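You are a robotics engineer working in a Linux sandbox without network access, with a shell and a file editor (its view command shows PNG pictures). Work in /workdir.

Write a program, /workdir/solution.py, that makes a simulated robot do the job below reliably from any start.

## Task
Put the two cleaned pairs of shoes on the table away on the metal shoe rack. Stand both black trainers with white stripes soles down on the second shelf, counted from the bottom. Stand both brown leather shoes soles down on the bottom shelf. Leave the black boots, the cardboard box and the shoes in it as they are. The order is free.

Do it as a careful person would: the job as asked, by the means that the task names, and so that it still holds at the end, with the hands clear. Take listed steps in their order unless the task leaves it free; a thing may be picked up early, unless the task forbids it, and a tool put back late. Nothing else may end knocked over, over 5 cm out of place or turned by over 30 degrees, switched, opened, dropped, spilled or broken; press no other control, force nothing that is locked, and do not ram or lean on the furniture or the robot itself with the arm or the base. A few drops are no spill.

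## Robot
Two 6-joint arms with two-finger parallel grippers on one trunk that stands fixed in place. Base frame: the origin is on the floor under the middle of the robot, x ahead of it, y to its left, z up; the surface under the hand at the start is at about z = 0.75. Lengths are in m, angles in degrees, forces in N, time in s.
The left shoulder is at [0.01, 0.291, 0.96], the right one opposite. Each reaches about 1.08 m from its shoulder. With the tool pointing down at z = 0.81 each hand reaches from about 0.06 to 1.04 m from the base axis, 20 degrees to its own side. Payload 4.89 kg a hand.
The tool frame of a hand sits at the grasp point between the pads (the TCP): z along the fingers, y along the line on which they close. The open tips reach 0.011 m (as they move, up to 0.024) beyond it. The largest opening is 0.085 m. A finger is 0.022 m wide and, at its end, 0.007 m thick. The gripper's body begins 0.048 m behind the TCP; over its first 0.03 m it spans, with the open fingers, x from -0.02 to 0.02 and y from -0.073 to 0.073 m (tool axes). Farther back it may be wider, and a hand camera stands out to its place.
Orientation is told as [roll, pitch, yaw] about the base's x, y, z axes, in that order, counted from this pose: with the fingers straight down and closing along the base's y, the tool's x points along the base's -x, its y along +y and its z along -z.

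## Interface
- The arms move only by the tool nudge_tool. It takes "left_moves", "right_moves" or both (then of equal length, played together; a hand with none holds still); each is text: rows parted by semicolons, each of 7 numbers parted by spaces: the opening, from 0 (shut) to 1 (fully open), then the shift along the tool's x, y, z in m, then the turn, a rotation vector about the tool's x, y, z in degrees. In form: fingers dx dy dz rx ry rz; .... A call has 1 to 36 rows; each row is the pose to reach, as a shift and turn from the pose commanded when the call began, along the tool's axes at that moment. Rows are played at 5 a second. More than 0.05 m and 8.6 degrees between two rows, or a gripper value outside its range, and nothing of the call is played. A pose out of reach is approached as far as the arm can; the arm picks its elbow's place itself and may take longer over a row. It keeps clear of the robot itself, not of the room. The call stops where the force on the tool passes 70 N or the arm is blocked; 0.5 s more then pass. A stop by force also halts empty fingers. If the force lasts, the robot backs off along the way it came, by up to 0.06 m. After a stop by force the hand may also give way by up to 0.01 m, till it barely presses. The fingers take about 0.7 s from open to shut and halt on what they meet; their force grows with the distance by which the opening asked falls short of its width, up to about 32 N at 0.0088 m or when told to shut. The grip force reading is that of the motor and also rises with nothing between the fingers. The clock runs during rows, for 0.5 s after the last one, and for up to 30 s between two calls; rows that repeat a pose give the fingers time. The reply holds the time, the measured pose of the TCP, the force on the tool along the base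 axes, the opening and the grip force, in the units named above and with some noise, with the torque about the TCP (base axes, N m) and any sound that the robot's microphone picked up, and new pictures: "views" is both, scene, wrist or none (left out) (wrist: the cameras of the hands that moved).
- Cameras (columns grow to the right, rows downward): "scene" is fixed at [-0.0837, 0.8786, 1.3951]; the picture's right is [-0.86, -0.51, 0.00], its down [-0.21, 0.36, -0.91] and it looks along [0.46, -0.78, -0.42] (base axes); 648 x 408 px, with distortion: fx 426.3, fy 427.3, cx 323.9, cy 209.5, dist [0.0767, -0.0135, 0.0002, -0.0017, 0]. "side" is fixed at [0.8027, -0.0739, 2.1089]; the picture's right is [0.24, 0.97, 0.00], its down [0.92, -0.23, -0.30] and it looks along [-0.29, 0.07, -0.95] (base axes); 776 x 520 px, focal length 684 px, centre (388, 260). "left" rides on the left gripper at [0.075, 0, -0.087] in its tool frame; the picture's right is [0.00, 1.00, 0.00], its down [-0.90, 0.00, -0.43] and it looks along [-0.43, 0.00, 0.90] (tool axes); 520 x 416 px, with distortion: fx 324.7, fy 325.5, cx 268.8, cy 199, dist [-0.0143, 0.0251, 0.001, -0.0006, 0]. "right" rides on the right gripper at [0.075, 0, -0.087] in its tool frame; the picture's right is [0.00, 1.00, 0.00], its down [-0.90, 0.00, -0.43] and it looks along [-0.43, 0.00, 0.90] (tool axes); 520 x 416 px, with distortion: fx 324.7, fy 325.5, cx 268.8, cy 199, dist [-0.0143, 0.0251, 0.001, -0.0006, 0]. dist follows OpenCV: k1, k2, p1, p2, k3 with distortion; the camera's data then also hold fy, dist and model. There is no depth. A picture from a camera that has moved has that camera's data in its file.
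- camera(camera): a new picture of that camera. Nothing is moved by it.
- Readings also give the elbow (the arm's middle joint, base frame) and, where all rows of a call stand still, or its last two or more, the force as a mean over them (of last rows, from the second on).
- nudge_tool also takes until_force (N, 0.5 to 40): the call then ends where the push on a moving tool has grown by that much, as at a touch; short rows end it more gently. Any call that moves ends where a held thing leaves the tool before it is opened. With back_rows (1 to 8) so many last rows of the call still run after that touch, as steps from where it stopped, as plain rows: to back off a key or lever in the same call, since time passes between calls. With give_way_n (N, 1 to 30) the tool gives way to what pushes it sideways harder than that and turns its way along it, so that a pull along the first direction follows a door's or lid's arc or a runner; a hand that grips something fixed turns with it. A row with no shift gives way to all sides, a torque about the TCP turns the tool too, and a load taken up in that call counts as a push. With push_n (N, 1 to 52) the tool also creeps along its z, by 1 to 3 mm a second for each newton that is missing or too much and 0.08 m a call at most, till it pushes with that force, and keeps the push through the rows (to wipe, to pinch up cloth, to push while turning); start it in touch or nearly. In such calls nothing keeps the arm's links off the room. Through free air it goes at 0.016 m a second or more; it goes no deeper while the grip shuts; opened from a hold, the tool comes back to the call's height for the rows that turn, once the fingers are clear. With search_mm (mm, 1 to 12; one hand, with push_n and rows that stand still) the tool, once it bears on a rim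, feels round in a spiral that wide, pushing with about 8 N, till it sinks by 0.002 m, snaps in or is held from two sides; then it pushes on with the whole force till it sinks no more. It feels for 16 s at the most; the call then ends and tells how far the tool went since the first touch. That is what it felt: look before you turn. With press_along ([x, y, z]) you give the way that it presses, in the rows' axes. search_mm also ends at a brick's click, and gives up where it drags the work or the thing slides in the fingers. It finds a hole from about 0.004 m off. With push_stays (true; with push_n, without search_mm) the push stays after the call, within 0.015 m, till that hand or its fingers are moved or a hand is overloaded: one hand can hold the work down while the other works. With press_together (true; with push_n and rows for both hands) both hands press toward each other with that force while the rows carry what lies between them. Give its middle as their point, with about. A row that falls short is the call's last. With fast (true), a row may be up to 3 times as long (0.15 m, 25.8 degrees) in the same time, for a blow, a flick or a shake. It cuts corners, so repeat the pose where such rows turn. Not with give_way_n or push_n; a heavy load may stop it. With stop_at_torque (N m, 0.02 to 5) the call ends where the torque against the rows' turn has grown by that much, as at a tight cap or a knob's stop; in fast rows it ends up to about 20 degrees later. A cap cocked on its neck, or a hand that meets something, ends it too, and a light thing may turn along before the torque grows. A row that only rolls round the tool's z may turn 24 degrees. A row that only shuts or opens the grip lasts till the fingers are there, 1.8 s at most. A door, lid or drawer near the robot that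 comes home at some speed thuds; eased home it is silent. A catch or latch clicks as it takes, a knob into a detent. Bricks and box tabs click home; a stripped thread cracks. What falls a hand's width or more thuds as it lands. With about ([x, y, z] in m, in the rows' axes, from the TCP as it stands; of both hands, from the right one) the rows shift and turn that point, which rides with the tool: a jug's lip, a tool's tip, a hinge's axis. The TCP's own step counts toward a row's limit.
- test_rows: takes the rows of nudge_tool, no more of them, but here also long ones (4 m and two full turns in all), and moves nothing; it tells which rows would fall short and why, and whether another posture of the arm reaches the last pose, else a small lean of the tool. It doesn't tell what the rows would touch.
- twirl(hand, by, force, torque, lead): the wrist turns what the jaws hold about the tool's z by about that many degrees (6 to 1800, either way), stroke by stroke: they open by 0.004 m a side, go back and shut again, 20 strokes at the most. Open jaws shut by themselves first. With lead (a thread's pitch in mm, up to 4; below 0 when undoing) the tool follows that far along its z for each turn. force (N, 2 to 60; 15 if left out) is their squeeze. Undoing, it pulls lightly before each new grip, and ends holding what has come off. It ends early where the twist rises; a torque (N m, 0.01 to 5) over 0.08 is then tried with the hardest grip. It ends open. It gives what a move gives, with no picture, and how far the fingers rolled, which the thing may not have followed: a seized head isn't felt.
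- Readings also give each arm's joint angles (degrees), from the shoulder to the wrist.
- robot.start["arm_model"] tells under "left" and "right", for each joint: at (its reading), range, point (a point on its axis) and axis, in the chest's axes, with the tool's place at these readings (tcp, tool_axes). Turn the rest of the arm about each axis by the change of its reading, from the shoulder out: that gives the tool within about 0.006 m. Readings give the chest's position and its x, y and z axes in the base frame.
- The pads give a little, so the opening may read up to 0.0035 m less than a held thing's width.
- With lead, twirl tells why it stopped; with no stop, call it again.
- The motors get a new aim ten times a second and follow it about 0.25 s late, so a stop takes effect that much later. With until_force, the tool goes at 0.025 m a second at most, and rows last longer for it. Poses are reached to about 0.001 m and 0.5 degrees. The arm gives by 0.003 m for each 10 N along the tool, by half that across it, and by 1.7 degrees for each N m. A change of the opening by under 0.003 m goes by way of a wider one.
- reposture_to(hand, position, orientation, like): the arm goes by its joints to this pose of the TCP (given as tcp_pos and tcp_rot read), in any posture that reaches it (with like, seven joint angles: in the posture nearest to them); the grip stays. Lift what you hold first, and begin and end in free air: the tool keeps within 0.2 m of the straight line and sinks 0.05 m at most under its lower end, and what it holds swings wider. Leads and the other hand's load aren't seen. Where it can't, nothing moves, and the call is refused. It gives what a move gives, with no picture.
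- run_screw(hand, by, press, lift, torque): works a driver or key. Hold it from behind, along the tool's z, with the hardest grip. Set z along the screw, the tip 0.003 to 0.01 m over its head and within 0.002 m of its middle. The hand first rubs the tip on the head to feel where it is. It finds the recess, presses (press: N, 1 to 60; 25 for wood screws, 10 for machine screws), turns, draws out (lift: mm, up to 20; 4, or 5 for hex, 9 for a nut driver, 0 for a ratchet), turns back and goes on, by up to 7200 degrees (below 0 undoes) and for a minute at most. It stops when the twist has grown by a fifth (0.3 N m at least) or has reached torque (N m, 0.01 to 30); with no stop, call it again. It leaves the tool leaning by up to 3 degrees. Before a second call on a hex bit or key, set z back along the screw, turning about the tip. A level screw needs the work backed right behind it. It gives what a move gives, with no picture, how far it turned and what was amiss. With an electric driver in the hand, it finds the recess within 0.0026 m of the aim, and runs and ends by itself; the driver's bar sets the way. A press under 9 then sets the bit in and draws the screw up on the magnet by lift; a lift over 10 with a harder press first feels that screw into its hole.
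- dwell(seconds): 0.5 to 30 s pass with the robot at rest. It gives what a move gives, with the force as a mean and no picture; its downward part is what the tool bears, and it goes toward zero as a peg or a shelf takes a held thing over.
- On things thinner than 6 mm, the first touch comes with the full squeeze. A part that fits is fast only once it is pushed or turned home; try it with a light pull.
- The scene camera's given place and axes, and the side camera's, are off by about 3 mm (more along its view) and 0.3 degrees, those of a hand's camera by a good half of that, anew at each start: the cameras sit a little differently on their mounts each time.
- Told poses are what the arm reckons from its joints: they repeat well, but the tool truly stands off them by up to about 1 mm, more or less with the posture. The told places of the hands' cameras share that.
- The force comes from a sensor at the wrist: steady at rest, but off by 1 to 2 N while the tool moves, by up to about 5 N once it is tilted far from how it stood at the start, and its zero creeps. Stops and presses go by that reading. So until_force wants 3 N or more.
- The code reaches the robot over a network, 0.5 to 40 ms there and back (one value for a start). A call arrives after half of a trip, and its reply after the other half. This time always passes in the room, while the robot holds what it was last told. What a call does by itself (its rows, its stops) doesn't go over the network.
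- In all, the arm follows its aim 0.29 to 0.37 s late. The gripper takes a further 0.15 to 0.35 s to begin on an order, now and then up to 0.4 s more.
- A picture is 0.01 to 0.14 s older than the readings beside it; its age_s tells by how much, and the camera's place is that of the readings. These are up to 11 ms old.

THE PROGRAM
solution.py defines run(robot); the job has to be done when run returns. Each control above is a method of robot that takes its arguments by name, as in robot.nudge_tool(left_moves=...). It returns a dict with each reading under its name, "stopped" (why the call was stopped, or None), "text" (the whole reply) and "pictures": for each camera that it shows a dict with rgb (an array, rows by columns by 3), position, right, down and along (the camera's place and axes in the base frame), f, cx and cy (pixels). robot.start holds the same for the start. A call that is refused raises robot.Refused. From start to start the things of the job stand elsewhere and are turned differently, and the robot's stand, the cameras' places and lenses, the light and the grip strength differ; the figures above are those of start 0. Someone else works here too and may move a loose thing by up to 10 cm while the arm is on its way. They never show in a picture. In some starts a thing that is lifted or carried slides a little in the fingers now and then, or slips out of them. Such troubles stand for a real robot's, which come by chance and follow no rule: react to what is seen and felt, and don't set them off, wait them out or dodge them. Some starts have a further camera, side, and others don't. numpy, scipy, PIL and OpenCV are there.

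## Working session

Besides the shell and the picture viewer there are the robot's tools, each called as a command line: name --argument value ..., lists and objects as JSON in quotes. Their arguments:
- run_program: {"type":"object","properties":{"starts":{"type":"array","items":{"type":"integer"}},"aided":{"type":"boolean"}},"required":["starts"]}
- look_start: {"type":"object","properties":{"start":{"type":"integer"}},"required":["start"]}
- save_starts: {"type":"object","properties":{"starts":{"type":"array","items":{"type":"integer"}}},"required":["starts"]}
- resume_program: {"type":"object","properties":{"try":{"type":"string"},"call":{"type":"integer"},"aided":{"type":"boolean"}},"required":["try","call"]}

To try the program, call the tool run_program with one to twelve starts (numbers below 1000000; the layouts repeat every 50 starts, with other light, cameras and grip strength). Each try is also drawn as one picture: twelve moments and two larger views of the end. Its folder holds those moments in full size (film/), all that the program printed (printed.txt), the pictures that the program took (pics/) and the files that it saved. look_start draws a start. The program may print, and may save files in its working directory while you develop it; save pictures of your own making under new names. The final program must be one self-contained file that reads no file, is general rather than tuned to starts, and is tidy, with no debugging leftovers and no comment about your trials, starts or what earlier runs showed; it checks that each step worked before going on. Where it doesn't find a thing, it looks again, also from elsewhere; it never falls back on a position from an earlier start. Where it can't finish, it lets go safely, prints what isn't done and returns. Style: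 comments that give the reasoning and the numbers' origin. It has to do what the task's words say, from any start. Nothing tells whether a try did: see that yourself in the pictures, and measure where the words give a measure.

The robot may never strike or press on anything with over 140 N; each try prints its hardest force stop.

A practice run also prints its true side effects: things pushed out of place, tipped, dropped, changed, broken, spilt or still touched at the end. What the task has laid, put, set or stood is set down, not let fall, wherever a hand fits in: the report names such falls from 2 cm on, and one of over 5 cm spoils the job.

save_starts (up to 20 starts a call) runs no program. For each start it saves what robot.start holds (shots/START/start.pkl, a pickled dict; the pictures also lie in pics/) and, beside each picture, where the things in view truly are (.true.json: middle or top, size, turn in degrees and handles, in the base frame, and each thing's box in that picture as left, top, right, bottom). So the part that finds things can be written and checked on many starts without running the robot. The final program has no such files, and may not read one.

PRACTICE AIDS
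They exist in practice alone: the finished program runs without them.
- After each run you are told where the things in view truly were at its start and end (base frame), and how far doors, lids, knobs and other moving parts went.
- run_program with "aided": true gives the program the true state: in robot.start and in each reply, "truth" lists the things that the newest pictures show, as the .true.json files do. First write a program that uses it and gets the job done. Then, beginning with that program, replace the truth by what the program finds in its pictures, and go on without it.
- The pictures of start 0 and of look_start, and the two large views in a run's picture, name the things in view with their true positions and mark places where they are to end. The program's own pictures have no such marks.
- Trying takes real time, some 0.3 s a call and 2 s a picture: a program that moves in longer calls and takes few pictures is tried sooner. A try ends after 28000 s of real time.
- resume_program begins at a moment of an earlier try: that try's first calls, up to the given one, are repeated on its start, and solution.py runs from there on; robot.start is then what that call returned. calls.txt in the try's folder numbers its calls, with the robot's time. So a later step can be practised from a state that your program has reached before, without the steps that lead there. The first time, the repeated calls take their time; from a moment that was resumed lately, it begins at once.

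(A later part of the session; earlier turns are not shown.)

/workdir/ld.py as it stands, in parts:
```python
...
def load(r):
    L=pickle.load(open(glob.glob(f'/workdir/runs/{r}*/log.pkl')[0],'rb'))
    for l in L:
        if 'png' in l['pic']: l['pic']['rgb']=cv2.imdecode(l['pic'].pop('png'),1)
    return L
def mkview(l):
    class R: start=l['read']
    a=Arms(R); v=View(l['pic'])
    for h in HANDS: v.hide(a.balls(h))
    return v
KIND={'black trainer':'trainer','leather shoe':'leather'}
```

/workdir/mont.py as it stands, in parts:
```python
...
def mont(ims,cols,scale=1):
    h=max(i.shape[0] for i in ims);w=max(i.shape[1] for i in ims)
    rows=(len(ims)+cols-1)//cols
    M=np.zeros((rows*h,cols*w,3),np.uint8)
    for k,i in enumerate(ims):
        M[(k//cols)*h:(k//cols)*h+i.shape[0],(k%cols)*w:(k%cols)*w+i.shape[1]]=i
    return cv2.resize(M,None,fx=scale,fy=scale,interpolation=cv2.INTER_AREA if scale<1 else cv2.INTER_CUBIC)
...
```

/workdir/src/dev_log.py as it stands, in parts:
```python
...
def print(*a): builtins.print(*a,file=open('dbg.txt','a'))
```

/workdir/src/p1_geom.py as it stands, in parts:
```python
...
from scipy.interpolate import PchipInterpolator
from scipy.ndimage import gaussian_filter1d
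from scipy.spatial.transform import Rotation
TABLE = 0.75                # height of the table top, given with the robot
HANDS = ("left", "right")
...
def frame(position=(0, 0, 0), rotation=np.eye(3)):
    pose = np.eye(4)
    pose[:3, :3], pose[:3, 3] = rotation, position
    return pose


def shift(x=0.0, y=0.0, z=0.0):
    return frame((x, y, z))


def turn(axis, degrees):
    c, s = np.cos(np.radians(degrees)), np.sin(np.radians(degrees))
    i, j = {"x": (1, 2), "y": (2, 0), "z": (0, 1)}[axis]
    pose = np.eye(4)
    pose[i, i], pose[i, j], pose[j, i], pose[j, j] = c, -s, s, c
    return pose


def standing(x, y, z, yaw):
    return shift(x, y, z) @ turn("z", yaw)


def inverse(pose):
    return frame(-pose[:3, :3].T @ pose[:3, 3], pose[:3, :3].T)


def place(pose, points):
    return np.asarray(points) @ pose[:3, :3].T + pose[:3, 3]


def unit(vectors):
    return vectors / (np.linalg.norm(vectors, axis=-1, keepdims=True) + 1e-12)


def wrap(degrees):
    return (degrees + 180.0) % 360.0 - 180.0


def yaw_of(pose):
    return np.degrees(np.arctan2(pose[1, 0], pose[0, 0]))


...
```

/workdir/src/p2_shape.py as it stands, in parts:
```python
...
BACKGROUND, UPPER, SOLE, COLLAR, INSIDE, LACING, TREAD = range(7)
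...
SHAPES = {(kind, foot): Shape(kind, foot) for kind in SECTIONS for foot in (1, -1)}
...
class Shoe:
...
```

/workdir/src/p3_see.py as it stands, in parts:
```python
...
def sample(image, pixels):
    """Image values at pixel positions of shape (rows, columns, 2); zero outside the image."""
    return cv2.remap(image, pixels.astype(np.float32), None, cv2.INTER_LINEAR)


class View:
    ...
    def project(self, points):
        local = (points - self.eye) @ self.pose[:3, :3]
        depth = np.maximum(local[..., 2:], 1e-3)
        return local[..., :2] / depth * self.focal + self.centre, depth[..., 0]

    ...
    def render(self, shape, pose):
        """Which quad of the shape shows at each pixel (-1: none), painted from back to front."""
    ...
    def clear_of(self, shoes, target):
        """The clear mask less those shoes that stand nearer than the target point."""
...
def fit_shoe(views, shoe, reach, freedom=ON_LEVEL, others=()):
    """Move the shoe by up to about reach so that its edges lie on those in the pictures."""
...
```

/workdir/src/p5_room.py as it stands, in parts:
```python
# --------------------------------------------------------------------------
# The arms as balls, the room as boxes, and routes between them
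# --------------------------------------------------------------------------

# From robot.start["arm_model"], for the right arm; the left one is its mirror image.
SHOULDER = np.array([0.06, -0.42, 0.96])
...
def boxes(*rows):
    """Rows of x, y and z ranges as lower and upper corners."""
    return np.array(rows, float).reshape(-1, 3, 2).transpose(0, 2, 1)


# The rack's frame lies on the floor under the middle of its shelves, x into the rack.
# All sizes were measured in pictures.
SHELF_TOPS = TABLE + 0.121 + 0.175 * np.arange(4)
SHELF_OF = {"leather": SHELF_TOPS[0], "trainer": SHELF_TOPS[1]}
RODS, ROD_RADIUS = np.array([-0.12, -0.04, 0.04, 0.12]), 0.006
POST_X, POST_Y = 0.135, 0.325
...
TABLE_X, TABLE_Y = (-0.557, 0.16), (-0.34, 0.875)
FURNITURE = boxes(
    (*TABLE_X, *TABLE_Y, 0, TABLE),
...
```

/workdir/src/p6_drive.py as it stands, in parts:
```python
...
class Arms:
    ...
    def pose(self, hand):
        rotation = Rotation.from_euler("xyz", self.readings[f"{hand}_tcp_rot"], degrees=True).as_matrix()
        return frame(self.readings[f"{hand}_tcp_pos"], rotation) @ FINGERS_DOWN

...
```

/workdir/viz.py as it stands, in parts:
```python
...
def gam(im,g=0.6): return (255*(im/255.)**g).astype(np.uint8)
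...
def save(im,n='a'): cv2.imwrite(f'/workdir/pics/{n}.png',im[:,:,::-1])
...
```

View /workdir/pics/a.png

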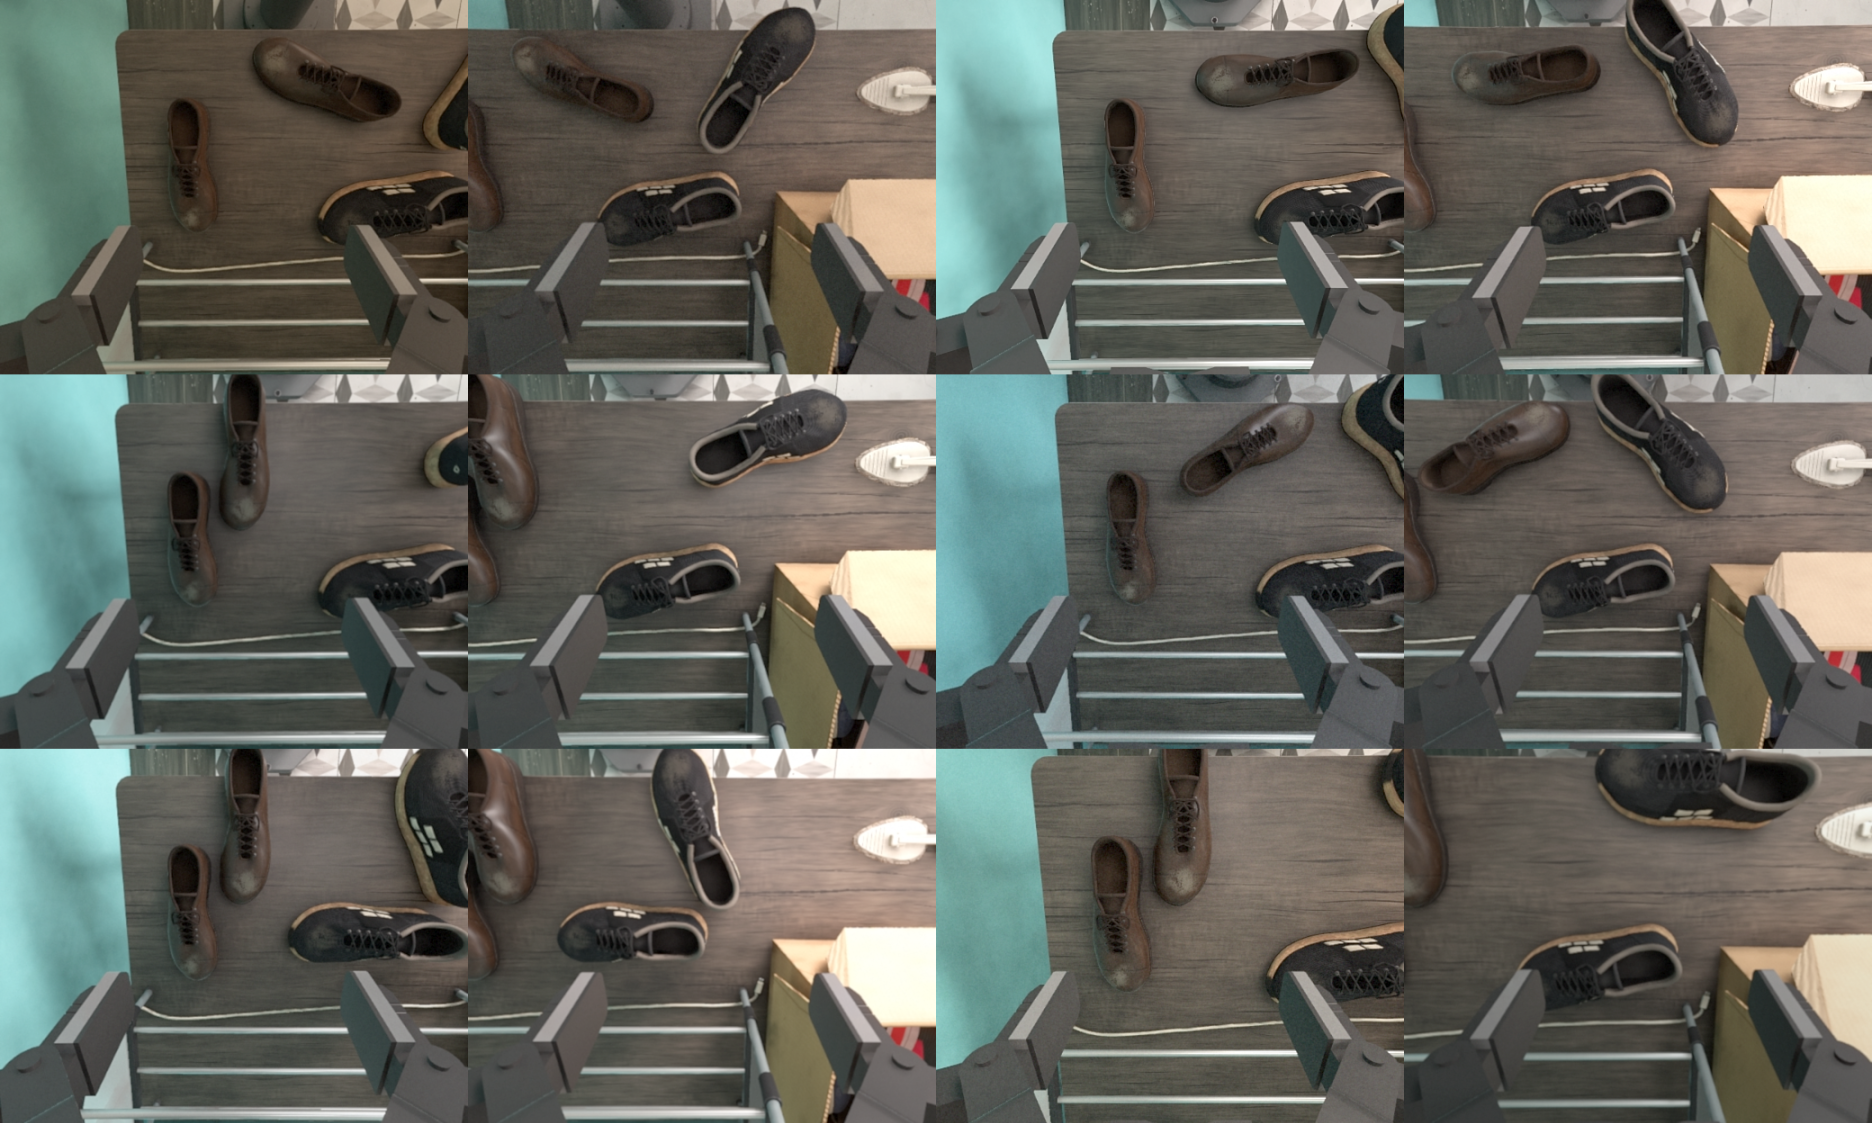

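View /workdir/pics/b.png

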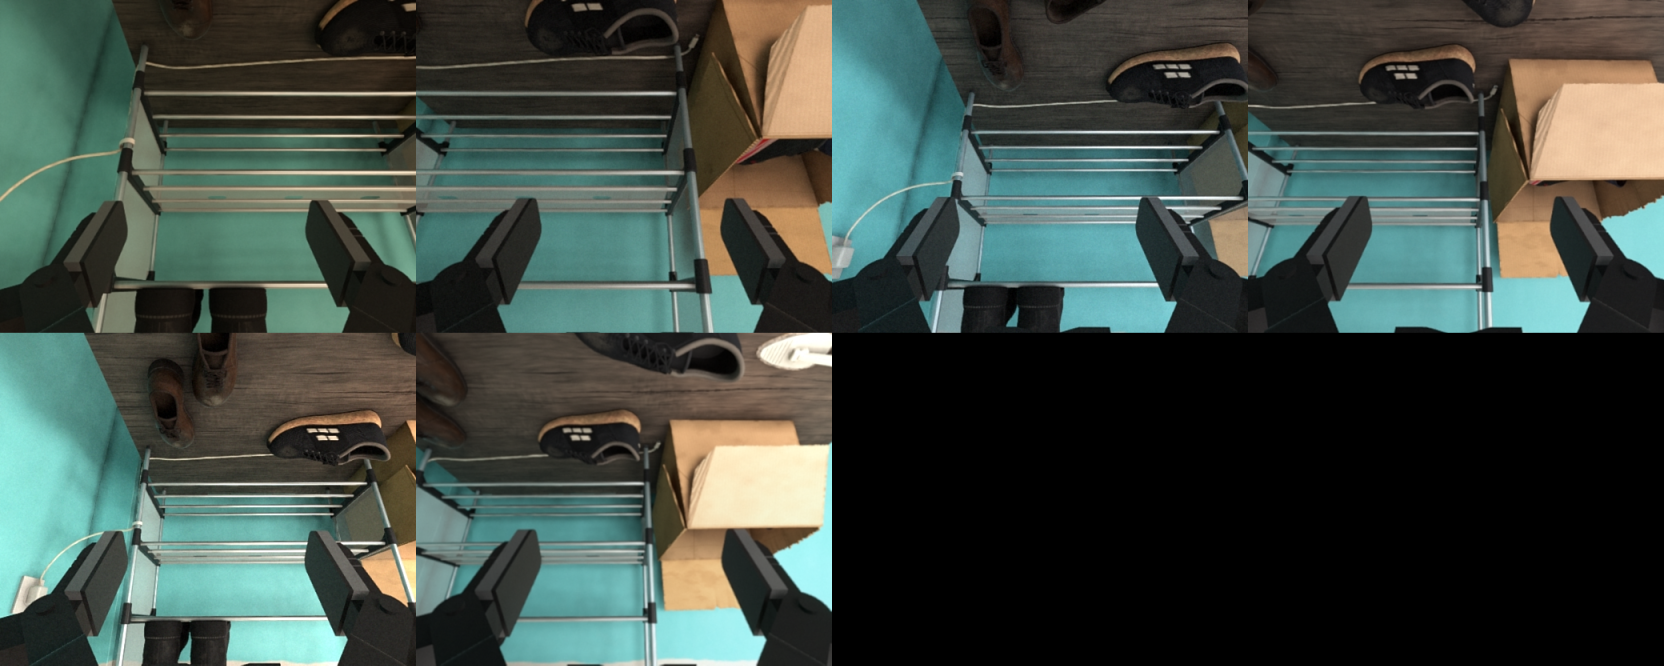

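```bash
cd /workdir && python3 - <<'E'
# the rack's measures move ahead of the finder that needs them
p='src/p5_room.py'; s=open(p).read()
a=s.index("# The rack's frame lies"); b=s.index("FURNITURE = boxes(")
consts=s[a:b]; open(p,'w').write(s[:a]+"# What stands about the rack, in the rack's frame.\n"+s[b:])
open('src/p4_find.py','w').write('''# --------------------------------------------------------------------------
# Finding the rack
# --------------------------------------------------------------------------

'''+consts+'''

def rack_tubes():
    """Points on the axes of the bright tubes, and the tubes' directions; the joints are black and left out."""
    rods = [(x, y, top - ROD_RADIUS) for x in RODS for y in np.linspace(-0.28, 0.28, 9) for top in SHELF_TOPS[:3]]
    posts = [(x, y, top + z) for x in (-POST_X, POST_X) for y in (-POST_Y, POST_Y)
             for top in SHELF_TOPS[:3] for z in np.linspace(-0.11, -0.04, 4)]
    return np.array(rods + posts), np.array([(0, 1, 0)] * len(rods) + [(0, 0, 1)] * len(posts))


def tube_scores(views, placements, blur):
    """For rows of x, y and yaw: the share of rod and of post points that show lighter than both their sides."""
    points, directions = rack_tubes()
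    turns = Rotation.from_euler("z", placements[:, 2:], degrees=True).as_matrix()
    world = np.einsum("nij,kj->nki", turns, points) + (placements * (1, 1, 0))[:, None]
    lighter, seen = 0, 0
    for view in views:
        # Steel stands out best in red, against both the turquoise wall and the dark table.
        red = cv2.GaussianBlur(np.log(view.rgb[..., 0] + np.float32(10)), (0, 0), blur)
        aside = 1.9 * ROD_RADIUS * unit(np.cross(directions, world - view.eye))
        pixels = [view.project(world + k * aside)[0] for k in (-1, -0.3, 0.3, 1)]
        before, near, far, after = (sample(red, at) for at in pixels)
        clear = sample(view.clear, pixels[0]) * sample(view.clear, pixels[-1])
        lighter = lighter + clear * np.tanh(np.maximum(np.minimum(near - before, far - after), 0) / 0.25)
        seen = seen + clear
    is_rod = directions[:, 1] > 0
    return np.stack([lighter[:, part].sum(axis=1) / (seen[:, part].sum(axis=1) + 10) for part in (is_rod, ~is_rod)])


def find_rack(views):
    """The rack's pose and the lesser of its two scores: a grid over all that the arms reach, then ever finer."""
    best = np.array([0.95, 0.0, 0.0])
    for spans, counts, blur in (((0.3, 0.24, 0), (76, 61, 1), 1.5), ((0.012, 0.012, 5), (9, 9, 11), 1.0),
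                                ((0.004, 0.004, 0.8), (9, 9, 5), 0.7)):
        grid = best + list(itertools.product(*(np.linspace(-span, span, n) for span, n in zip(spans, counts))))
        scores = tube_scores(views, grid, blur)
        winner = scores.sum(axis=0).argmax()
        best = grid[winner]
    return standing(best[0], best[1], 0, best[2]), scores[:, winner].min()


''')
E
cat >> ld.py <<'E'
def true_shoes(truth):
    return [(Shoe(SHAPES[KIND[t['name']],1],standing(t['centre'][0],t['centre'][1],t['centre'][2]-t['size'][2]/2+(0.003 if 'trainer' in t['name'] and 0 else 0),t['yaw'])),t) for t in truth or [] if t['name'] in KIND]
def true_rack(L): return shift(*[t for l in L for t in l['truth'] if t['name']=='bottom rack shelf'][0]['top'][:2])
RUNS=['008_start0','008_start1']+[f'009_start{i}' for i in range(2,8)]
E
cat > t.py <<'E'
from ld import *
import time
for r in RUNS:
    L=load(r); R=true_rack(L); out=[]
    for tags in (('rack',),('table',),('rack','table')):
        vs=[mkview(l) for l in L[:4] if l['tag'] in tags]; t0=time.time(); p,s=find_rack(vs)
        out.append(f'{((p-R)[:2,3]*1000).round()} {yaw_of(p):.1f} {s:.2f}')
    print(r,out,round(time.time()-t0,1), tube_scores(vs,np.array([[R[0,3]+a,R[1,3]+b,0] for a,b in ((0,0),(.08,0),(0,.04))]),1).round(2).tolist())
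E
python3 t.py
```

```text
008_start0 ['[7. 5.] 0.0 0.26', '[5. 6.] 0.0 0.16', '[6. 4.] 0.0 0.26'] 1.0 [[0.29, 0.26, 0.26], [0.19, 0.06, 0.01]]
008_start1 ['[3. 1.] 0.4 0.22', '[82. 26.] -0.4 0.29', '[1. 1.] 0.4 0.25'] 1.2 [[0.54, 0.44, 0.48], [0.23, 0.04, 0.03]]
009_start2 ['[-2. -1.] 0.4 0.23', '[83. 24.] -0.4 0.24', '[-1. -1.] 0.4 0.25'] 1.2 [[0.58, 0.48, 0.52], [0.21, 0.04, 0.05]]
009_start3 ['[2. 0.] 0.0 0.24', '[0. 1.] 0.4 0.25', '[2. 0.] 0.0 0.24'] 1.1 [[0.6, 0.5, 0.54], [0.24, 0.08, 0.0]]
009_start4 ['[2. 1.] -0.4 0.22', '[3. 2.] -0.4 0.23', '[2. 1.] -0.4 0.25'] 1.1 [[0.52, 0.43, 0.48], [0.24, 0.04, 0.01]]
009_start5 ['[-4. -1.] -0.4 0.26', '[-1.  2.] 0.0 0.31', '[-2. -1.] -0.4 0.29'] 1.2 [[0.5, 0.38, 0.43], [0.26, 0.08, 0.01]]
009_start6 ['[-3. -2.] -0.6 0.26', '[-3. -3.] -0.4 0.22', '[-3. -2.] -0.4 0.28'] 1.2 [[0.45, 0.35, 0.38], [0.23, 0.07, 0.01]]
009_start7 ['[8. 0.] 0.0 0.20', '[5. 3.] 0.2 0.19', '[5. 1.] 0.0 0.21'] 1.5 [[0.45, 0.37, 0.41], [0.25, 0.04, 0.08]]
```

```bash
cd /workdir && cat > t.py <<'E'
from ld import *
ims=[]
for r in ('008_start0','009_start7'):
    L=load(r); R=true_rack(L)
    for l,box in zip(L[:2],((200,20,220,360),(100,20,220,360))):
        v=mkview(l); im=cv2.resize(gam(v.rgb,0.8),None,fx=3,fy=3,interpolation=cv2.INTER_CUBIC)
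        P,D=rack_tubes(); W=place(R,P); a=ROD_RADIUS*unit(np.cross(D,W-v.eye))*(1+D[:,2:]/6)
        for k in(-1,1):
            for p in v.project(W+k*a)[0]: cv2.circle(im,tuple(int(round(c)) for c in (p+.5)*3-.5),1,(255,0,0),-1)
        if l['cam']=='left': im=im[60:1140,750:1200]
        else: im=im[60:1140,330:780]
        ims.append(im)
save(mont(ims,4))
E
python3 t.py
```

```text
(no output)
```

View /workdir/pics/a.png

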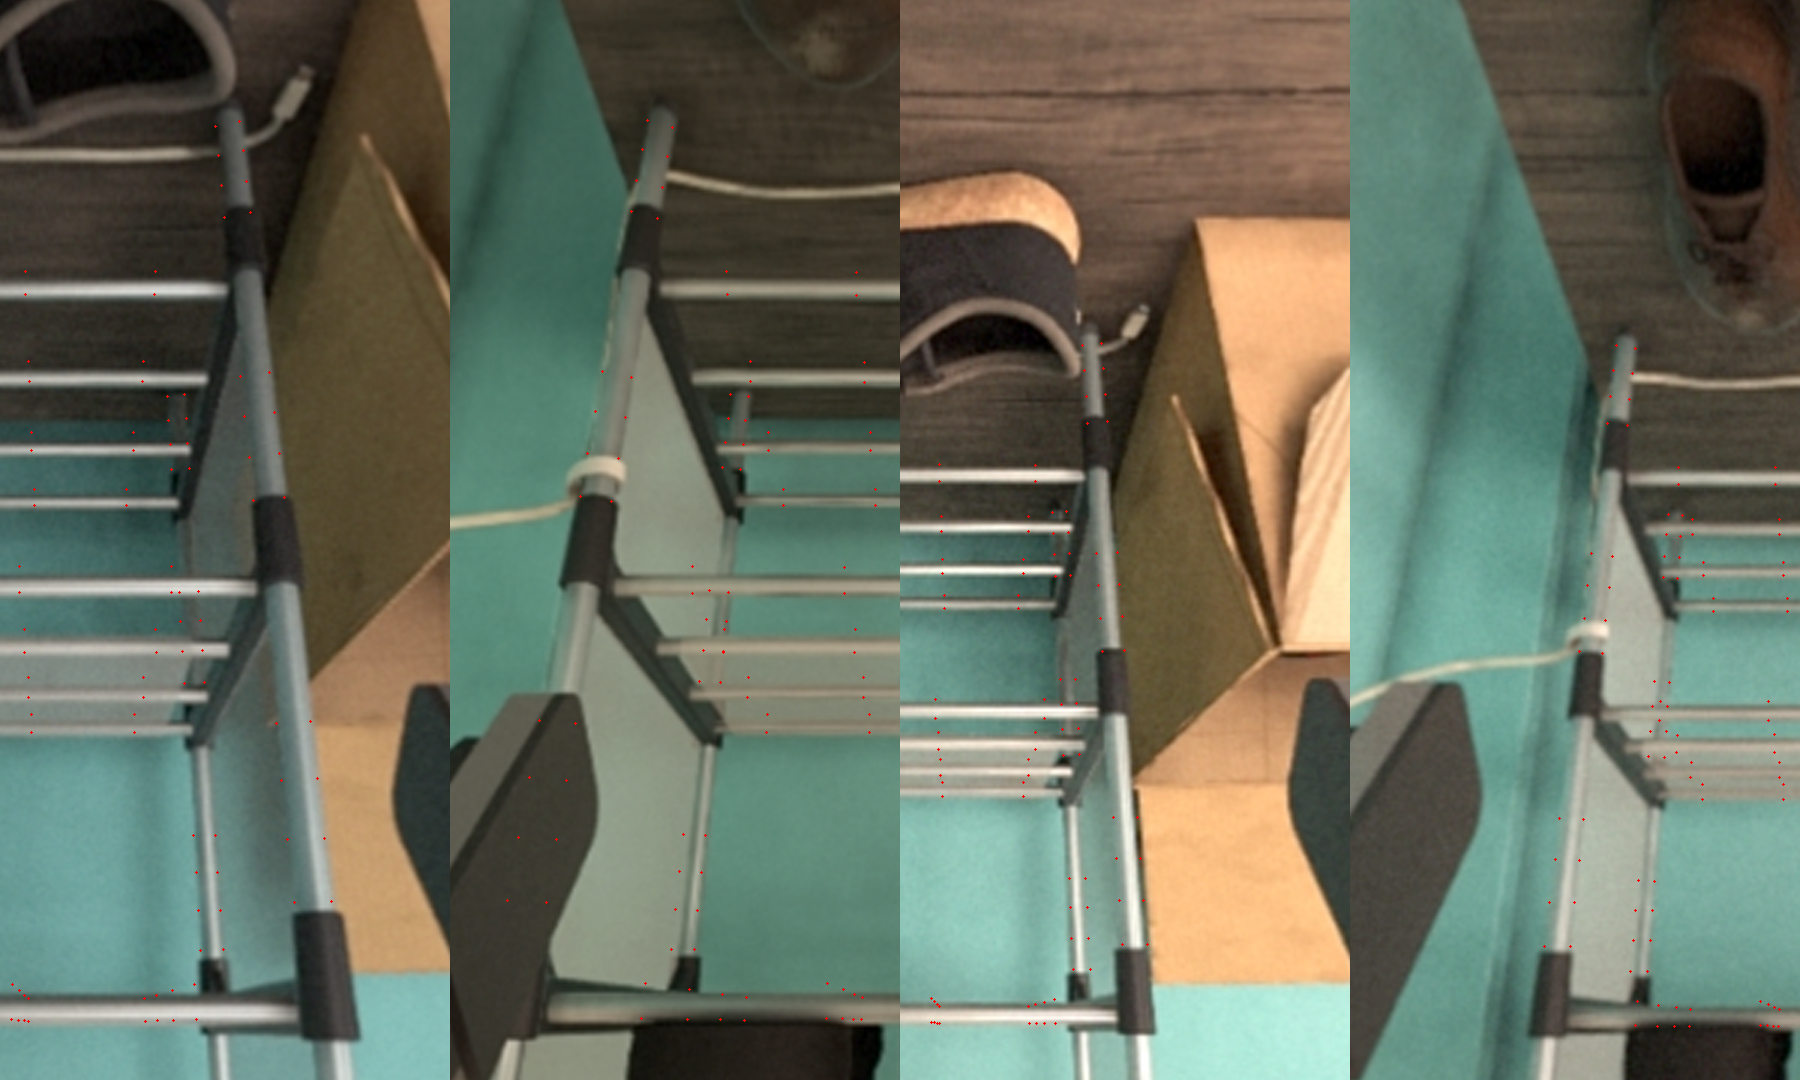

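```bash
cd /workdir && cat > t.py <<'E'
from ld import *
rows=[]
for r in RUNS+['004','005']:
    L=load(r); R=true_rack(L) if '_' in r else shift(.998,-.027)
    for l in L:
        if l['tag'] not in('rack','table'): continue
        v=mkview(l); red=v.rgb[...,0].astype(np.float32); s=np.arange(-.016,.0161,.0005)
        T=[((x,0,top-.006),(0,1,0),np.linspace(-.25,.25,21),f'rod{k}{i}') for i,x in enumerate(RODS) for k,top in enumerate(SHELF_TOPS[:2])]
        T+=[((-POST_X,y,0),(0,0,1),np.r_[np.linspace(.77,.83,7),np.linspace(.91,1.0,7)],f'post{y>0:d}') for y in(-POST_Y,POST_Y)]
        for p,d,ts,name in T:
            W=place(R,np.array(p)+ts[:,None]*np.array(d)); a=unit(np.cross(d,W-v.eye)); px=v.project(W[:,None]+s[:,None]*a[:,None])[0]
            ok=sample(v.clear,px).min(1)>0
            if ok.sum()<6: continue
            pr=np.median(sample(red,px)[ok],0); g=np.gradient(gaussian_filter1d(pr,1)); i=g[4:34].argmax()+4; j=g[30:-4].argmin()+30
            if min(g[i],-g[j])>2.5: rows.append((r,l['cam'],l['tag'],name,(s[i]+s[j])/2,s[j]-s[i],*a[ok].mean(0)))
import collections
for nm in sorted({r[3] for r in rows}):
    Q=np.array([r[4:] for r in rows if r[3]==nm]); ax=[2,4] if 'rod' in nm else [2,3]
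    sol=np.linalg.lstsq(Q[:,ax],Q[:,0],rcond=None)[0]
    print(nm,len(Q),'off',(sol*1000).round(1),'width',np.percentile(Q[:,1]*1000,[25,50,75]).round(1),'res',(np.std(Q[:,0]-Q[:,ax]@sol)*1000).round(1))
for r in RUNS: print(r,[[round(1000*np.mean([q[4] for q in rows if q[:3]==(r,c,t) and 'rod' in q[3]]),1) for t in('rack','table')] for c in HANDS])
E
python3 t.py
```

```text
post0 16 off [-10.    5.7] width [12.  13.8 19.3] res 3.0
post1 31 off [-7.9 -1. ] width [ 8.  10.5 12.5] res 2.0
rod00 45 off [-0.5  1.6] width [6.  7.5 8. ] res 1.7
rod01 45 off [1.  1.2] width [5.5 7.5 8.5] res 2.1
rod02 41 off [ 6.6 -0.5] width [ 5.5  6.5 13. ] res 2.2
rod03 25 off [ 9.1 -3.5] width [5.  6.5 7.5] res 2.2
rod10 23 off [0.9 1. ] width [5.3 6.  6.8] res 1.7
rod11 23 off [11.  -1.9] width [5.5 6.  6.8] res 1.5
rod12 22 off [-7.8  4.1] width [4.5 5.8 7.4] res 1.8
rod13 19 off [-9.7  2.6] width [5.5 6.  7.3] res 2.8
008_start0 [[np.float64(-4.6), np.float64(-4.8)], [np.float64(-3.4), np.float64(-3.6)]]
008_start1 [[np.float64(-0.9), np.float64(-1.5)], [np.float64(-0.6), np.float64(-2.0)]]
009_start2 [[np.float64(0.4), np.float64(-2.5)], [np.float64(0.1), np.float64(-1.6)]]
009_start3 [[np.float64(-1.2), np.float64(-2.6)], [np.float64(-0.6), np.float64(-2.6)]]
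009_start4 [[np.float64(-2.4), np.float64(-3.1)], [np.float64(0.3), np.float64(-3.9)]]
009_start5 [[np.float64(-0.9), np.float64(-1.3)], [np.float64(1.9), np.float64(1.4)]]
009_start6 [[np.float64(-2.1), np.float64(-3.2)], [np.float64(3.5), np.float64(2.8)]]
009_start7 [[np.float64(-2.8), np.float64(-3.6)], [np.float64(-2.9), np.float64(-3.5)]]
```

```bash
cd /workdir && sed -i 's/np.array(\[-0.12, -0.04, 0.04, 0.12\]), 0.006/np.array([-0.12, -0.04, 0.04, 0.12]), 0.005/' src/p4_find.py && cat > t.py <<'E'
from ld import *
import collections
S=collections.defaultdict(list); names='BG UPPER SOLE COLLAR INSIDE LACING TREAD'.split()
for r in RUNS:
    L=load(r); R=true_rack(L)
    for l in L:
        if l['tag'] not in('table','pre','scene'): continue
        v=mkview(l); sh=[s for s,t in true_shoes(l['truth'])]
        for s in sh:
            if s.pose[2,3]<.8: s.pose[2,3]=TABLE
        g=np.stack(np.meshgrid(np.arange(-.54,-.15,.004),np.arange(-.32,.35,.004)),-1); P=place(R,np.dstack([g,np.full(g.shape[:2],TABLE)])); px=v.project(P)[0]
        ok=sample(v.clear,px)>0; T=sample(v.tones,px)
        if ok.sum()<300: continue
        base=np.median(T[ok],0); free=v.clear.copy()
        for s in sh: free[v.render(s.shape,s.pose)>=0]=0
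        ok=sample(free,px)>0; S[l['tag'],'table',''].append(T[ok][::20]-base)
        if l['tag']=='table': print(r,l['cam'],base.round(2),(np.median(T[ok],0)-base).round(2),T[ok].std(0).round(2))
        for s in sh:
            if s.pose[2,3]>.8: continue
            idx=v.render(s.shape,s.pose); lab=np.where((idx>=0)&(v.clear_of([o for o in sh if o is not s],s.middle)>0),s.shape.parts[idx],0)
            for p in range(1,7):
                x=v.tones[lab==p]
                if len(x)>50: S[l['tag'],s.kind,names[p]].append(x[np.random.randint(len(x),size=300)]-base)
for k in sorted(S):
    x=np.vstack(S[k]); m=np.array([np.median(a,0) for a in S[k]]); print(k,len(m),'med',np.median(x,0).round(2),'sd',x.std(0).round(2),'sd of views',m.std(0).round(2))
E
python3 t.py
```

```text
008_start0 left [3.88 0.13 0.14] [0.06 0.   0.  ] [0.17 0.04 0.02]
008_start0 right [3.84 0.19 0.24] [ 0.07 -0.   -0.  ] [0.19 0.04 0.03]
008_start1 left [4.1  0.11 0.12] [0.06 0.   0.  ] [0.17 0.04 0.03]
008_start1 right [4.21 0.09 0.11] [ 0.08 -0.   -0.  ] [0.19 0.06 0.03]
008_start1 left [4.33 0.08 0.11] [0.02 0.   0.  ] [0.19 0.05 0.01]
008_start1 right [4.25 0.07 0.11] [0.04 0.   0.  ] [0.18 0.03 0.02]
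009_start2 left [4.12 0.07 0.09] [0.09 0.   0.  ] [0.22 0.04 0.02]
009_start2 right [4.02 0.05 0.08] [ 0.1  0.  -0. ] [0.24 0.07 0.03]
009_start3 left [4.05 0.1  0.09] [0.08 0.   0.  ] [0.18 0.03 0.02]
009_start3 right [4.13 0.05 0.06] [ 0.08 -0.   -0.  ] [0.19 0.05 0.03]
009_start4 left [4.08 0.1  0.1 ] [ 0.13 -0.    0.  ] [0.3  0.05 0.02]
009_start4 right [3.97 0.07 0.08] [ 0.18  0.01 -0.  ] [0.28 0.07 0.03]
009_start5 left [4.07 0.08 0.11] [0.07 0.   0.  ] [0.18 0.03 0.02]
009_start5 right [4.3  0.12 0.14] [ 0.09 -0.   -0.  ] [0.23 0.05 0.03]
009_start5 left [4.27 0.09 0.11] [0.05 0.   0.  ] [0.22 0.03 0.02]
009_start5 right [4.41 0.12 0.13] [ 0.07 -0.   -0.  ] [0.21 0.05 0.03]
009_start6 left [4.17 0.13 0.17] [0.09 0.   0.  ] [0.17 0.03 0.02]
009_start6 right [4.17 0.1  0.14] [ 0.12  0.   -0.  ] [0.24 0.05 0.03]
009_start7 left [4.1  0.21 0.19] [0.11 0.01 0.  ] [0.25 0.04 0.03]
009_start7 right [4.15 0.21 0.19] [0.15 0.   0.  ] [0.26 0.06 0.03]
('pre', 'leather', 'COLLAR') 27 med [-0.29  0.07  0.01] sd [0.33 0.12 0.04] sd of views [0.23 0.04 0.02]
('pre', 'leather', 'INSIDE') 27 med [-1.11  0.02 -0.03] sd [0.64 0.13 0.09] sd of views [0.45 0.09 0.04]
('pre', 'leather', 'LACING') 21 med [-0.62  0.05 -0.02] sd [0.47 0.07 0.05] sd of views [0.25 0.03 0.02]
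('pre', 'leather', 'SOLE') 32 med [-0.61  0.03 -0.01] sd [0.41 0.09 0.04] sd of views [0.35 0.06 0.02]
('pre', 'leather', 'UPPER') 32 med [-0.32  0.11  0.04] sd [0.4  0.14 0.06] sd of views [0.29 0.06 0.03]
('pre', 'table', '') 46 med [ 0.06 -0.    0.  ] sd [0.22 0.08 0.03] sd of views [0.06 0.02 0.01]
('pre', 'trainer', 'COLLAR') 43 med [-0.07 -0.03 -0.01] sd [0.62 0.07 0.05] sd of views [0.31 0.05 0.02]
('pre', 'trainer', 'INSIDE') 35 med [-1.49 -0.05 -0.08] sd [0.78 0.07 0.06] sd of views [0.61 0.04 0.04]
('pre', 'trainer', 'LACING') 36 med [-0.59 -0.06 -0.08] sd [0.5  0.08 0.05] sd of views [0.31 0.06 0.03]
('pre', 'trainer', 'SOLE') 57 med [0.31 0.11 0.17] sd [0.66 0.12 0.1 ] sd of views [0.5  0.08 0.07]
('pre', 'trainer', 'UPPER') 56 med [-0.68 -0.08 -0.11] sd [0.54 0.09 0.07] sd of views [0.31 0.06 0.03]
('scene', 'leather', 'COLLAR') 17 med [-0.21  0.1   0.02] sd [0.38 0.13 0.05] sd of views [0.24 0.03 0.03]
('scene', 'leather', 'INSIDE') 17 med [-0.41  0.11  0.04] sd [0.48 0.17 0.06] sd of views [0.34 0.13 0.03]
('scene', 'leather', 'LACING') 17 med [-0.39  0.04 -0.  ] sd [0.34 0.16 0.04] sd of views [0.27 0.15 0.02]
('scene', 'leather', 'SOLE') 16 med [-0.43  0.02 -0.  ] sd [0.33 0.12 0.04] sd of views [0.16 0.04 0.02]
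('scene', 'leather', 'UPPER') 17 med [-0.15  0.09  0.02] sd [0.32 0.11 0.05] sd of views [0.1  0.03 0.01]
('scene', 'table', '') 10 med [ 0.07 -0.02  0.  ] sd [0.29 0.07 0.03] sd of views [0.04 0.01 0.  ]
('scene', 'trainer', 'COLLAR') 18 med [ 0.2  -0.01 -0.04] sd [0.48 0.05 0.04] sd of views [0.1  0.03 0.02]
('scene', 'trainer', 'INSIDE') 18 med [-0.68 -0.   -0.06] sd [0.71 0.06 0.05] sd of views [0.48 0.04 0.03]
('scene', 'trainer', 'LACING') 18 med [-0.44 -0.03 -0.09] sd [0.32 0.04 0.03] sd of views [0.12 0.03 0.02]
('scene', 'trainer', 'SOLE') 18 med [0.66 0.15 0.14] sd [0.5  0.09 0.07] sd of views [0.27 0.04 0.03]
('scene', 'trainer', 'UPPER') 18 med [-0.27 -0.04 -0.1 ] sd [0.46 0.08 0.08] sd of views [0.15 0.03 0.01]
('table', 'leather', 'COLLAR') 24 med [-0.42  0.11  0.04] sd [0.31 0.07 0.05] sd of views [0.19 0.04 0.02]
('table', 'leather', 'INSIDE') 24 med [-1.04  0.12  0.06] sd [0.34 0.06 0.06] sd of views [0.16 0.02 0.03]
('table', 'leather', 'LACING') 25 med [-0.82  0.07  0.01] sd [0.3  0.04 0.04] sd of views [0.11 0.02 0.01]
('table', 'leather', 'SOLE') 33 med [-0.46  0.03  0.  ] sd [0.33 0.09 0.04] sd of views [0.18 0.02 0.02]
('table', 'leather', 'UPPER') 33 med [-0.3   0.06  0.03] sd [0.32 0.11 0.05] sd of views [0.11 0.04 0.01]
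('table', 'table', '') 20 med [0.08 0.   0.  ] sd [0.22 0.05 0.02] sd of views [0.04 0.   0.  ]
('table', 'trainer', 'COLLAR') 30 med [ 0.09 -0.01 -0.01] sd [0.57 0.05 0.03] sd of views [0.21 0.04 0.01]
('table', 'trainer', 'INSIDE') 28 med [-1.15 -0.03 -0.07] sd [0.52 0.05 0.04] sd of views [0.21 0.02 0.02]
('table', 'trainer', 'LACING') 31 med [-0.82 -0.07 -0.09] sd [0.36 0.05 0.03] sd of views [0.18 0.03 0.01]
('table', 'trainer', 'SOLE') 36 med [0.17 0.06 0.12] sd [0.51 0.09 0.09] sd of views [0.25 0.04 0.06]
('table', 'trainer', 'UPPER') 36 med [-0.71 -0.08 -0.09] sd [0.45 0.08 0.07] sd of views [0.25 0.05 0.01]
```

```bash
cd /workdir && cat >> src/p4_find.py <<'E'
# --------------------------------------------------------------------------
# Finding shoes on the table
# --------------------------------------------------------------------------

# Lightness, redness and yellowness of each part against the table's, and their spreads;
# measured in pictures from above.
WOOD = (0, 0, 0, 0.12, 0.035, 0.022)
LOOKS = {"trainer": {UPPER: (-0.7, -0.08, -0.09, 0.35, 0.05, 0.04), SOLE: (0.3, 0.08, 0.14, 0.45, 0.07, 0.07),
                     COLLAR: (0.1, -0.01, -0.02, 0.5, 0.05, 0.03), INSIDE: (-1.15, -0.03, -0.07, 0.4, 0.05, 0.04),
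                     LACING: (-0.85, -0.07, -0.09, 0.3, 0.05, 0.03), TREAD: (0.1, 0.08, 0.12, 0.6, 0.1, 0.1)},
         "leather": {UPPER: (-0.35, 0.07, 0.03, 0.25, 0.09, 0.04), SOLE: (-0.5, 0.03, 0, 0.3, 0.07, 0.04),
                     COLLAR: (-0.45, 0.11, 0.04, 0.3, 0.06, 0.04), INSIDE: (-1.05, 0.12, 0.06, 0.3, 0.06, 0.05),
                     LACING: (-0.85, 0.07, 0.01, 0.3, 0.04, 0.04), TREAD: (-0.5, 0.03, 0, 0.4, 0.1, 0.06)}}
CELL, LAYER = 0.006, 0.015
SEARCH_X, SEARCH_Y = np.arange(-0.72, 0.0, CELL), np.arange(-0.5, 0.74, CELL)
BORDER = 26         # cells: half a shoe's length


def likelihood(tones, look):
    """Logarithm of a bell with wide tails, so that a highlight or a shadow does little harm."""
    return -np.log(look[3:]).sum() - 3.5 * np.log1p((((tones - look[:3]) / look[3:]) ** 2).sum(axis=-1) / 4)


def table_grid(rack, height):
    return place(rack, np.stack(np.meshgrid(SEARCH_X, SEARCH_Y, [height], indexing="ij"), axis=-1)[:, :, 0])


def against_wood(view, rack):
    """The picture's tones less those that the bare table has about there, or None if it doesn't show the table."""
    pixels = view.project(table_grid(rack, TABLE)[BORDER + 4:-BORDER, BORDER + 4:-2 * BORDER])[0]
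    shown = sample(view.clear, pixels) > 0
    if shown.sum() < 200:
        return None
    wood = np.median(sample(view.tones, pixels)[shown], axis=0)
    small = cv2.resize(view.tones, None, fx=0.25, fy=0.25, interpolation=cv2.INTER_AREA)
    local = wood
    for lighter in (0.15, 0.03):        # shoes and shadows are darker than the wood, so start from the light side
        weight = np.exp(-0.5 * (((small - local - (lighter, 0, 0)) / (0.2, 0.05, 0.03)) ** 2).sum(axis=2))[..., None]
        sums = cv2.GaussianBlur(np.dstack([weight * (small - wood), weight]), (0, 0), 9)
        local = wood + sums[..., :3] / (sums[..., 3:] + 0.01)
    return view.tones - cv2.resize(local, view.size[::-1]).astype(np.float32)


def evidence(views, rack):
    """For each kind, part and layer above the table: a map of how much more it looks like that part than not."""
    layers = TABLE + LAYER * np.arange(9)
    sums = {kind: np.zeros((TREAD + 1, len(layers), len(SEARCH_X), len(SEARCH_Y)), np.float32) for kind in LOOKS}
    seen = np.zeros((len(layers), len(SEARCH_X), len(SEARCH_Y)), np.float32)
    for view in views:
        tones = against_wood(view, rack)
        if tones is None:
            continue
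        pixels = [view.project(table_grid(rack, height))[0] for height in layers]
        clear = np.array([sample(view.clear, at) for at in pixels])
        seen += clear
        # What is neither wood nor shoe, like the floor or the box, may have any colour.
        other = np.logaddexp(likelihood(tones, WOOD), 2.0)
        for kind, looks in LOOKS.items():
            for part, look in looks.items():
                odds = np.clip(likelihood(tones, look) - other, -2, 2).astype(np.float32)
                sums[kind][part] += clear * np.array([sample(odds, at) for at in pixels])
    return {kind: total / (seen + 0.3) for kind, total in sums.items()}


def likely_places(maps, rack, shape, attitude, count):
    """The best few poses of a shoe lying in this attitude: its upper side is slid over the maps at every yaw."""
    weights = shape.areas * (shape.normals @ attitude[2, :3] - 0.2)
    upward = weights > 0
    weights, parts = weights[upward] / weights[upward].sum(), shape.parts[upward]
    yaws = np.arange(0, 360, 6)
    size = np.array(maps.shape[2:]) - 2 * BORDER
    scores = np.zeros((len(yaws), *size), np.float32)
    for score, yaw in zip(scores, yaws):
        points = place(turn("z", yaw) @ attitude, shape.centres[upward])
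        cells = np.round(points / (CELL, CELL, LAYER)).astype(int) + (BORDER, BORDER, 0)
        for (i, j, layer), part, weight in zip(cells, parts, weights):
            score += weight * maps[part, min(layer, maps.shape[1] - 1), i:i + size[0], j:j + size[1]]
    peaks = np.argwhere(scores == maximum_filter(scores, (9, 11, 11), mode=("wrap", "nearest", "nearest")))
    peaks = peaks[np.argsort(-scores[tuple(peaks.T)])[:count]]
    return [(scores[k, i, j], rack @ standing(SEARCH_X[i + BORDER], SEARCH_Y[j + BORDER], TABLE, yaws[k]) @ attitude)
            for k, i, j in peaks]


E
sed -i 's/from scipy.ndimage import gaussian_filter1d/from scipy.ndimage import gaussian_filter1d, maximum_filter/' src/p1_geom.py
cat > t.py <<'E'
from ld import *
import time
for r in RUNS:
    L=load(r); R=true_rack(L); ls=L[2:4]; vs=[mkview(l) for l in ls]; t0=time.time(); E=evidence(vs,R); t1=time.time()
    T=[s for l in L[2:5] for s,t in true_shoes(l['truth'])]
    for kind in LOOKS:
        out=[]
        for sc,p in likely_places(E[kind],R,SHAPES[kind,1],np.eye(4),5):
            s=min(T,key=lambda s:np.linalg.norm(s.pose[:2,3]-p[:2,3]))
            out.append(f'{sc:.2f}:{s.kind[0]}{np.linalg.norm(s.pose[:2,3]-p[:2,3])*1000:.0f}/{wrap(yaw_of(p)-yaw_of(s.pose)):.0f}')
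        print(r,kind,*out,f'{t1-t0:.1f} {time.time()-t1:.1f}')
E
python3 t.py
```

```text
008_start0 trainer 0.83:t10/-2 0.81:t5/-2 0.70:t26/178 0.56:t40/-164 0.52:t115/178 0.5 0.3
008_start0 leather 0.92:l8/6 0.86:l7/3 0.48:l22/-174 0.45:l41/-171 0.11:l80/138 0.5 0.7
008_start1 trainer 0.97:t10/-2 0.90:t1/-2 0.73:t5/-176 0.69:t33/-176 0.52:t18/172 0.4 0.4
008_start1 leather 1.01:l4/-0 0.82:l8/6 0.30:l82/-174 0.22:l12/-174 0.11:l11/-168 0.4 0.9
009_start2 trainer 0.92:t4/4 0.73:t1/2 0.68:t32/178 0.37:t114/-166 0.26:t79/-70 0.4 0.3
009_start2 leather 0.91:l8/0 0.89:l3/6 0.62:l92/144 0.36:l70/-174 0.21:l97/132 0.4 0.7
009_start3 trainer 0.93:t9/-2 0.93:t5/-2 0.73:t5/-176 0.70:t32/178 0.54:t9/172 0.3 0.3
009_start3 leather 1.04:l8/6 0.84:l6/-1 0.73:l134/179 0.69:l85/179 0.50:l139/120 0.3 0.7
009_start4 trainer 1.07:t2/6 0.74:t3/2 0.55:t12/174 0.43:t70/-166 0.43:t98/176 0.3 0.4
009_start4 leather 0.81:l3/6 0.79:l9/0 0.52:l74/144 0.28:l64/-174 0.12:l92/138 0.3 0.7
009_start5 trainer 0.82:t6/1 0.73:t4/4 0.73:t12/178 0.59:t11/-173 0.46:t107/169 0.3 0.3
009_start5 leather 0.97:l3/6 0.89:l90/-36 0.87:l3/0 0.78:l60/144 0.59:l41/-174 0.3 0.6
009_start6 trainer 1.06:t4/-2 0.90:t15/-2 0.66:t20/-176 0.52:t34/-176 0.26:t123/106 0.3 0.4
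009_start6 leather 1.01:l9/6 0.99:l38/-18 0.91:l85/-30 0.83:l87/150 0.79:l51/144 0.3 0.7
009_start7 trainer 0.95:t6/-1 0.85:t4/4 0.68:t32/178 0.56:t100/-175 0.53:t14/-175 0.3 0.3
009_start7 leather 0.94:l3/6 0.85:l30/-12 0.76:l79/144 0.41:l70/-180 0.07:l63/-96 0.3 0.6
```

```bash
cd /workdir && cat > t.py <<'E'
from ld import *
import time
for r in RUNS:
    L=load(r); R=true_rack(L); ls=L[2:4]; vs=[mkview(l) for l in ls]; t0=time.time(); E=evidence(vs,R); t1=time.time()
    T=[s for l in L[2:5] for s,t in true_shoes(l['truth'])]
    for kind in LOOKS:
        out=[]
        for sc,p in likely_places(E[kind],R,SHAPES[kind,1],np.eye(4),5):
            F=[fit_shoe(vs,Shoe(SHAPES[kind,f],p),0.02) for f in(1,-1)]; f=max(F,key=lambda s:s.match); p=f.pose
            s=min(T,key=lambda s:np.linalg.norm(s.pose[:2,3]-p[:2,3])); d=(inverse(s.pose)@p)[:2,3]*1000
            out.append(f'{sc:.2f}|{f.match:.2f}{"LR"[f.shape.foot<0]}{abs(F[0].match-F[1].match)*100:.0f}:{d[0]:.0f},{d[1]:.0f}/{wrap(yaw_of(p)-yaw_of(s.pose)):.0f} ')
        print(r[-1],kind[0],*out,f'{time.time()-t1:.1f}')
E
python3 t.py
```

```text
0 t 0.83|0.62R7:-3,1/0  0.81|0.69L10:-1,-2/-1  0.70|0.35R0:6,-3/170  0.56|0.26L1:42,5/-168  0.52|0.51L11:109,-3/178  1.5
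0 l 0.92|0.55R5:-0,1/0  0.86|0.58L12:-2,-0/0  0.48|0.32L0:-12,-1/-175  0.45|0.30R2:-27,-1/-176  0.11|0.24R4:75,-56/142  2.8
1 t 0.97|0.63R8:-2,-1/0  0.90|0.67L13:-2,0/0  0.73|0.40R1:3,1/174  0.69|0.33L4:32,4/-179  0.52|0.39R5:-17,1/170  1.6
1 l 1.01|0.64L13:0,-1/0  0.82|0.59R10:-0,0/-0  0.30|0.37L2:-93,12/178  0.22|0.29L0:9,-0/-178  0.11|0.35L1:-3,-2/-174  3.3
2 t 0.92|0.59R4:-2,-3/0  0.73|0.71L12:2,3/1  0.68|0.33L5:12,1/174  0.37|0.34L12:114,9/-174  0.26|0.32L4:24,89/-66  1.0
2 l 0.91|0.59L6:-3,-1/-0  0.89|0.59R8:-3,-1/-0  0.62|0.29R1:-55,53/137  0.36|0.31L2:-59,13/180  0.21|0.23L1:87,-69/134  2.0
3 t 0.93|0.60R6:-1,-1/1  0.93|0.62L8:-1,0/-1  0.73|0.40R1:4,0/173  0.70|0.38R1:9,-1/173  0.54|0.39R2:-16,6/167  1.2
3 l 1.04|0.58R6:-2,1/-0  0.84|0.58L9:2,1/-0  0.73|0.37R1:-92,85/-58  0.69|0.34L1:-91,8/180  0.50|0.32R2:-132,15/-7  2.5
4 t 1.07|0.59R3:1,-0/2  0.74|0.64L23:2,0/-1  0.55|0.33R2:-19,-14/-179  0.43|0.32L2:86,15/-166  0.43|0.50R3:102,-10/169  1.3
4 l 0.81|0.65R10:-2,-4/-0  0.79|0.60L5:-3,-3/-1  0.52|0.29L2:73,-55/144  0.28|0.35L2:-53,-6/-166  0.12|0.23L3:90,-65/139  2.4
5 t 0.82|0.57L6:2,-5/-1  0.73|0.58R5:0,-4/-0  0.73|0.41L1:-1,-1/176  0.59|0.35L0:-10,-3/-170  0.46|0.31R2:111,-19/168  1.1
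5 l 0.97|0.61R8:-4,-0/0  0.89|0.31R1:-68,53/-36  0.87|0.62L13:-3,-0/-0  0.78|0.32L3:47,-53/151  0.59|0.34R0:-40,-4/-173  2.1
6 t 1.06|0.63L14:-0,-0/-1  0.90|0.50R0:3,-2/0  0.66|0.39L6:6,-1/178  0.52|0.27L1:15,25/-177  0.26|0.26R1:104,-81/106  1.4
6 l 1.01|0.56R8:-5,-2/-0  0.99|0.32L1:12,-28/-17  0.91|0.27L3:-60,49/-38  0.83|0.29L1:73,-54/145  0.79|0.29L1:45,-52/148  2.6
7 t 0.95|0.64L13:-2,1/-0  0.85|0.58R2:0,-1/1  0.68|0.37R1:11,-1/173  0.56|0.40L9:105,3/-180  0.53|0.30L0:4,-2/-176  1.5
7 l 0.94|0.58R10:-2,-2/-0  0.85|0.50L14:8,-1/-1  0.76|0.30L0:75,-52/145  0.41|0.37R1:-84,-17/-177  0.07|0.29L1:50,40/-90  2.8
```

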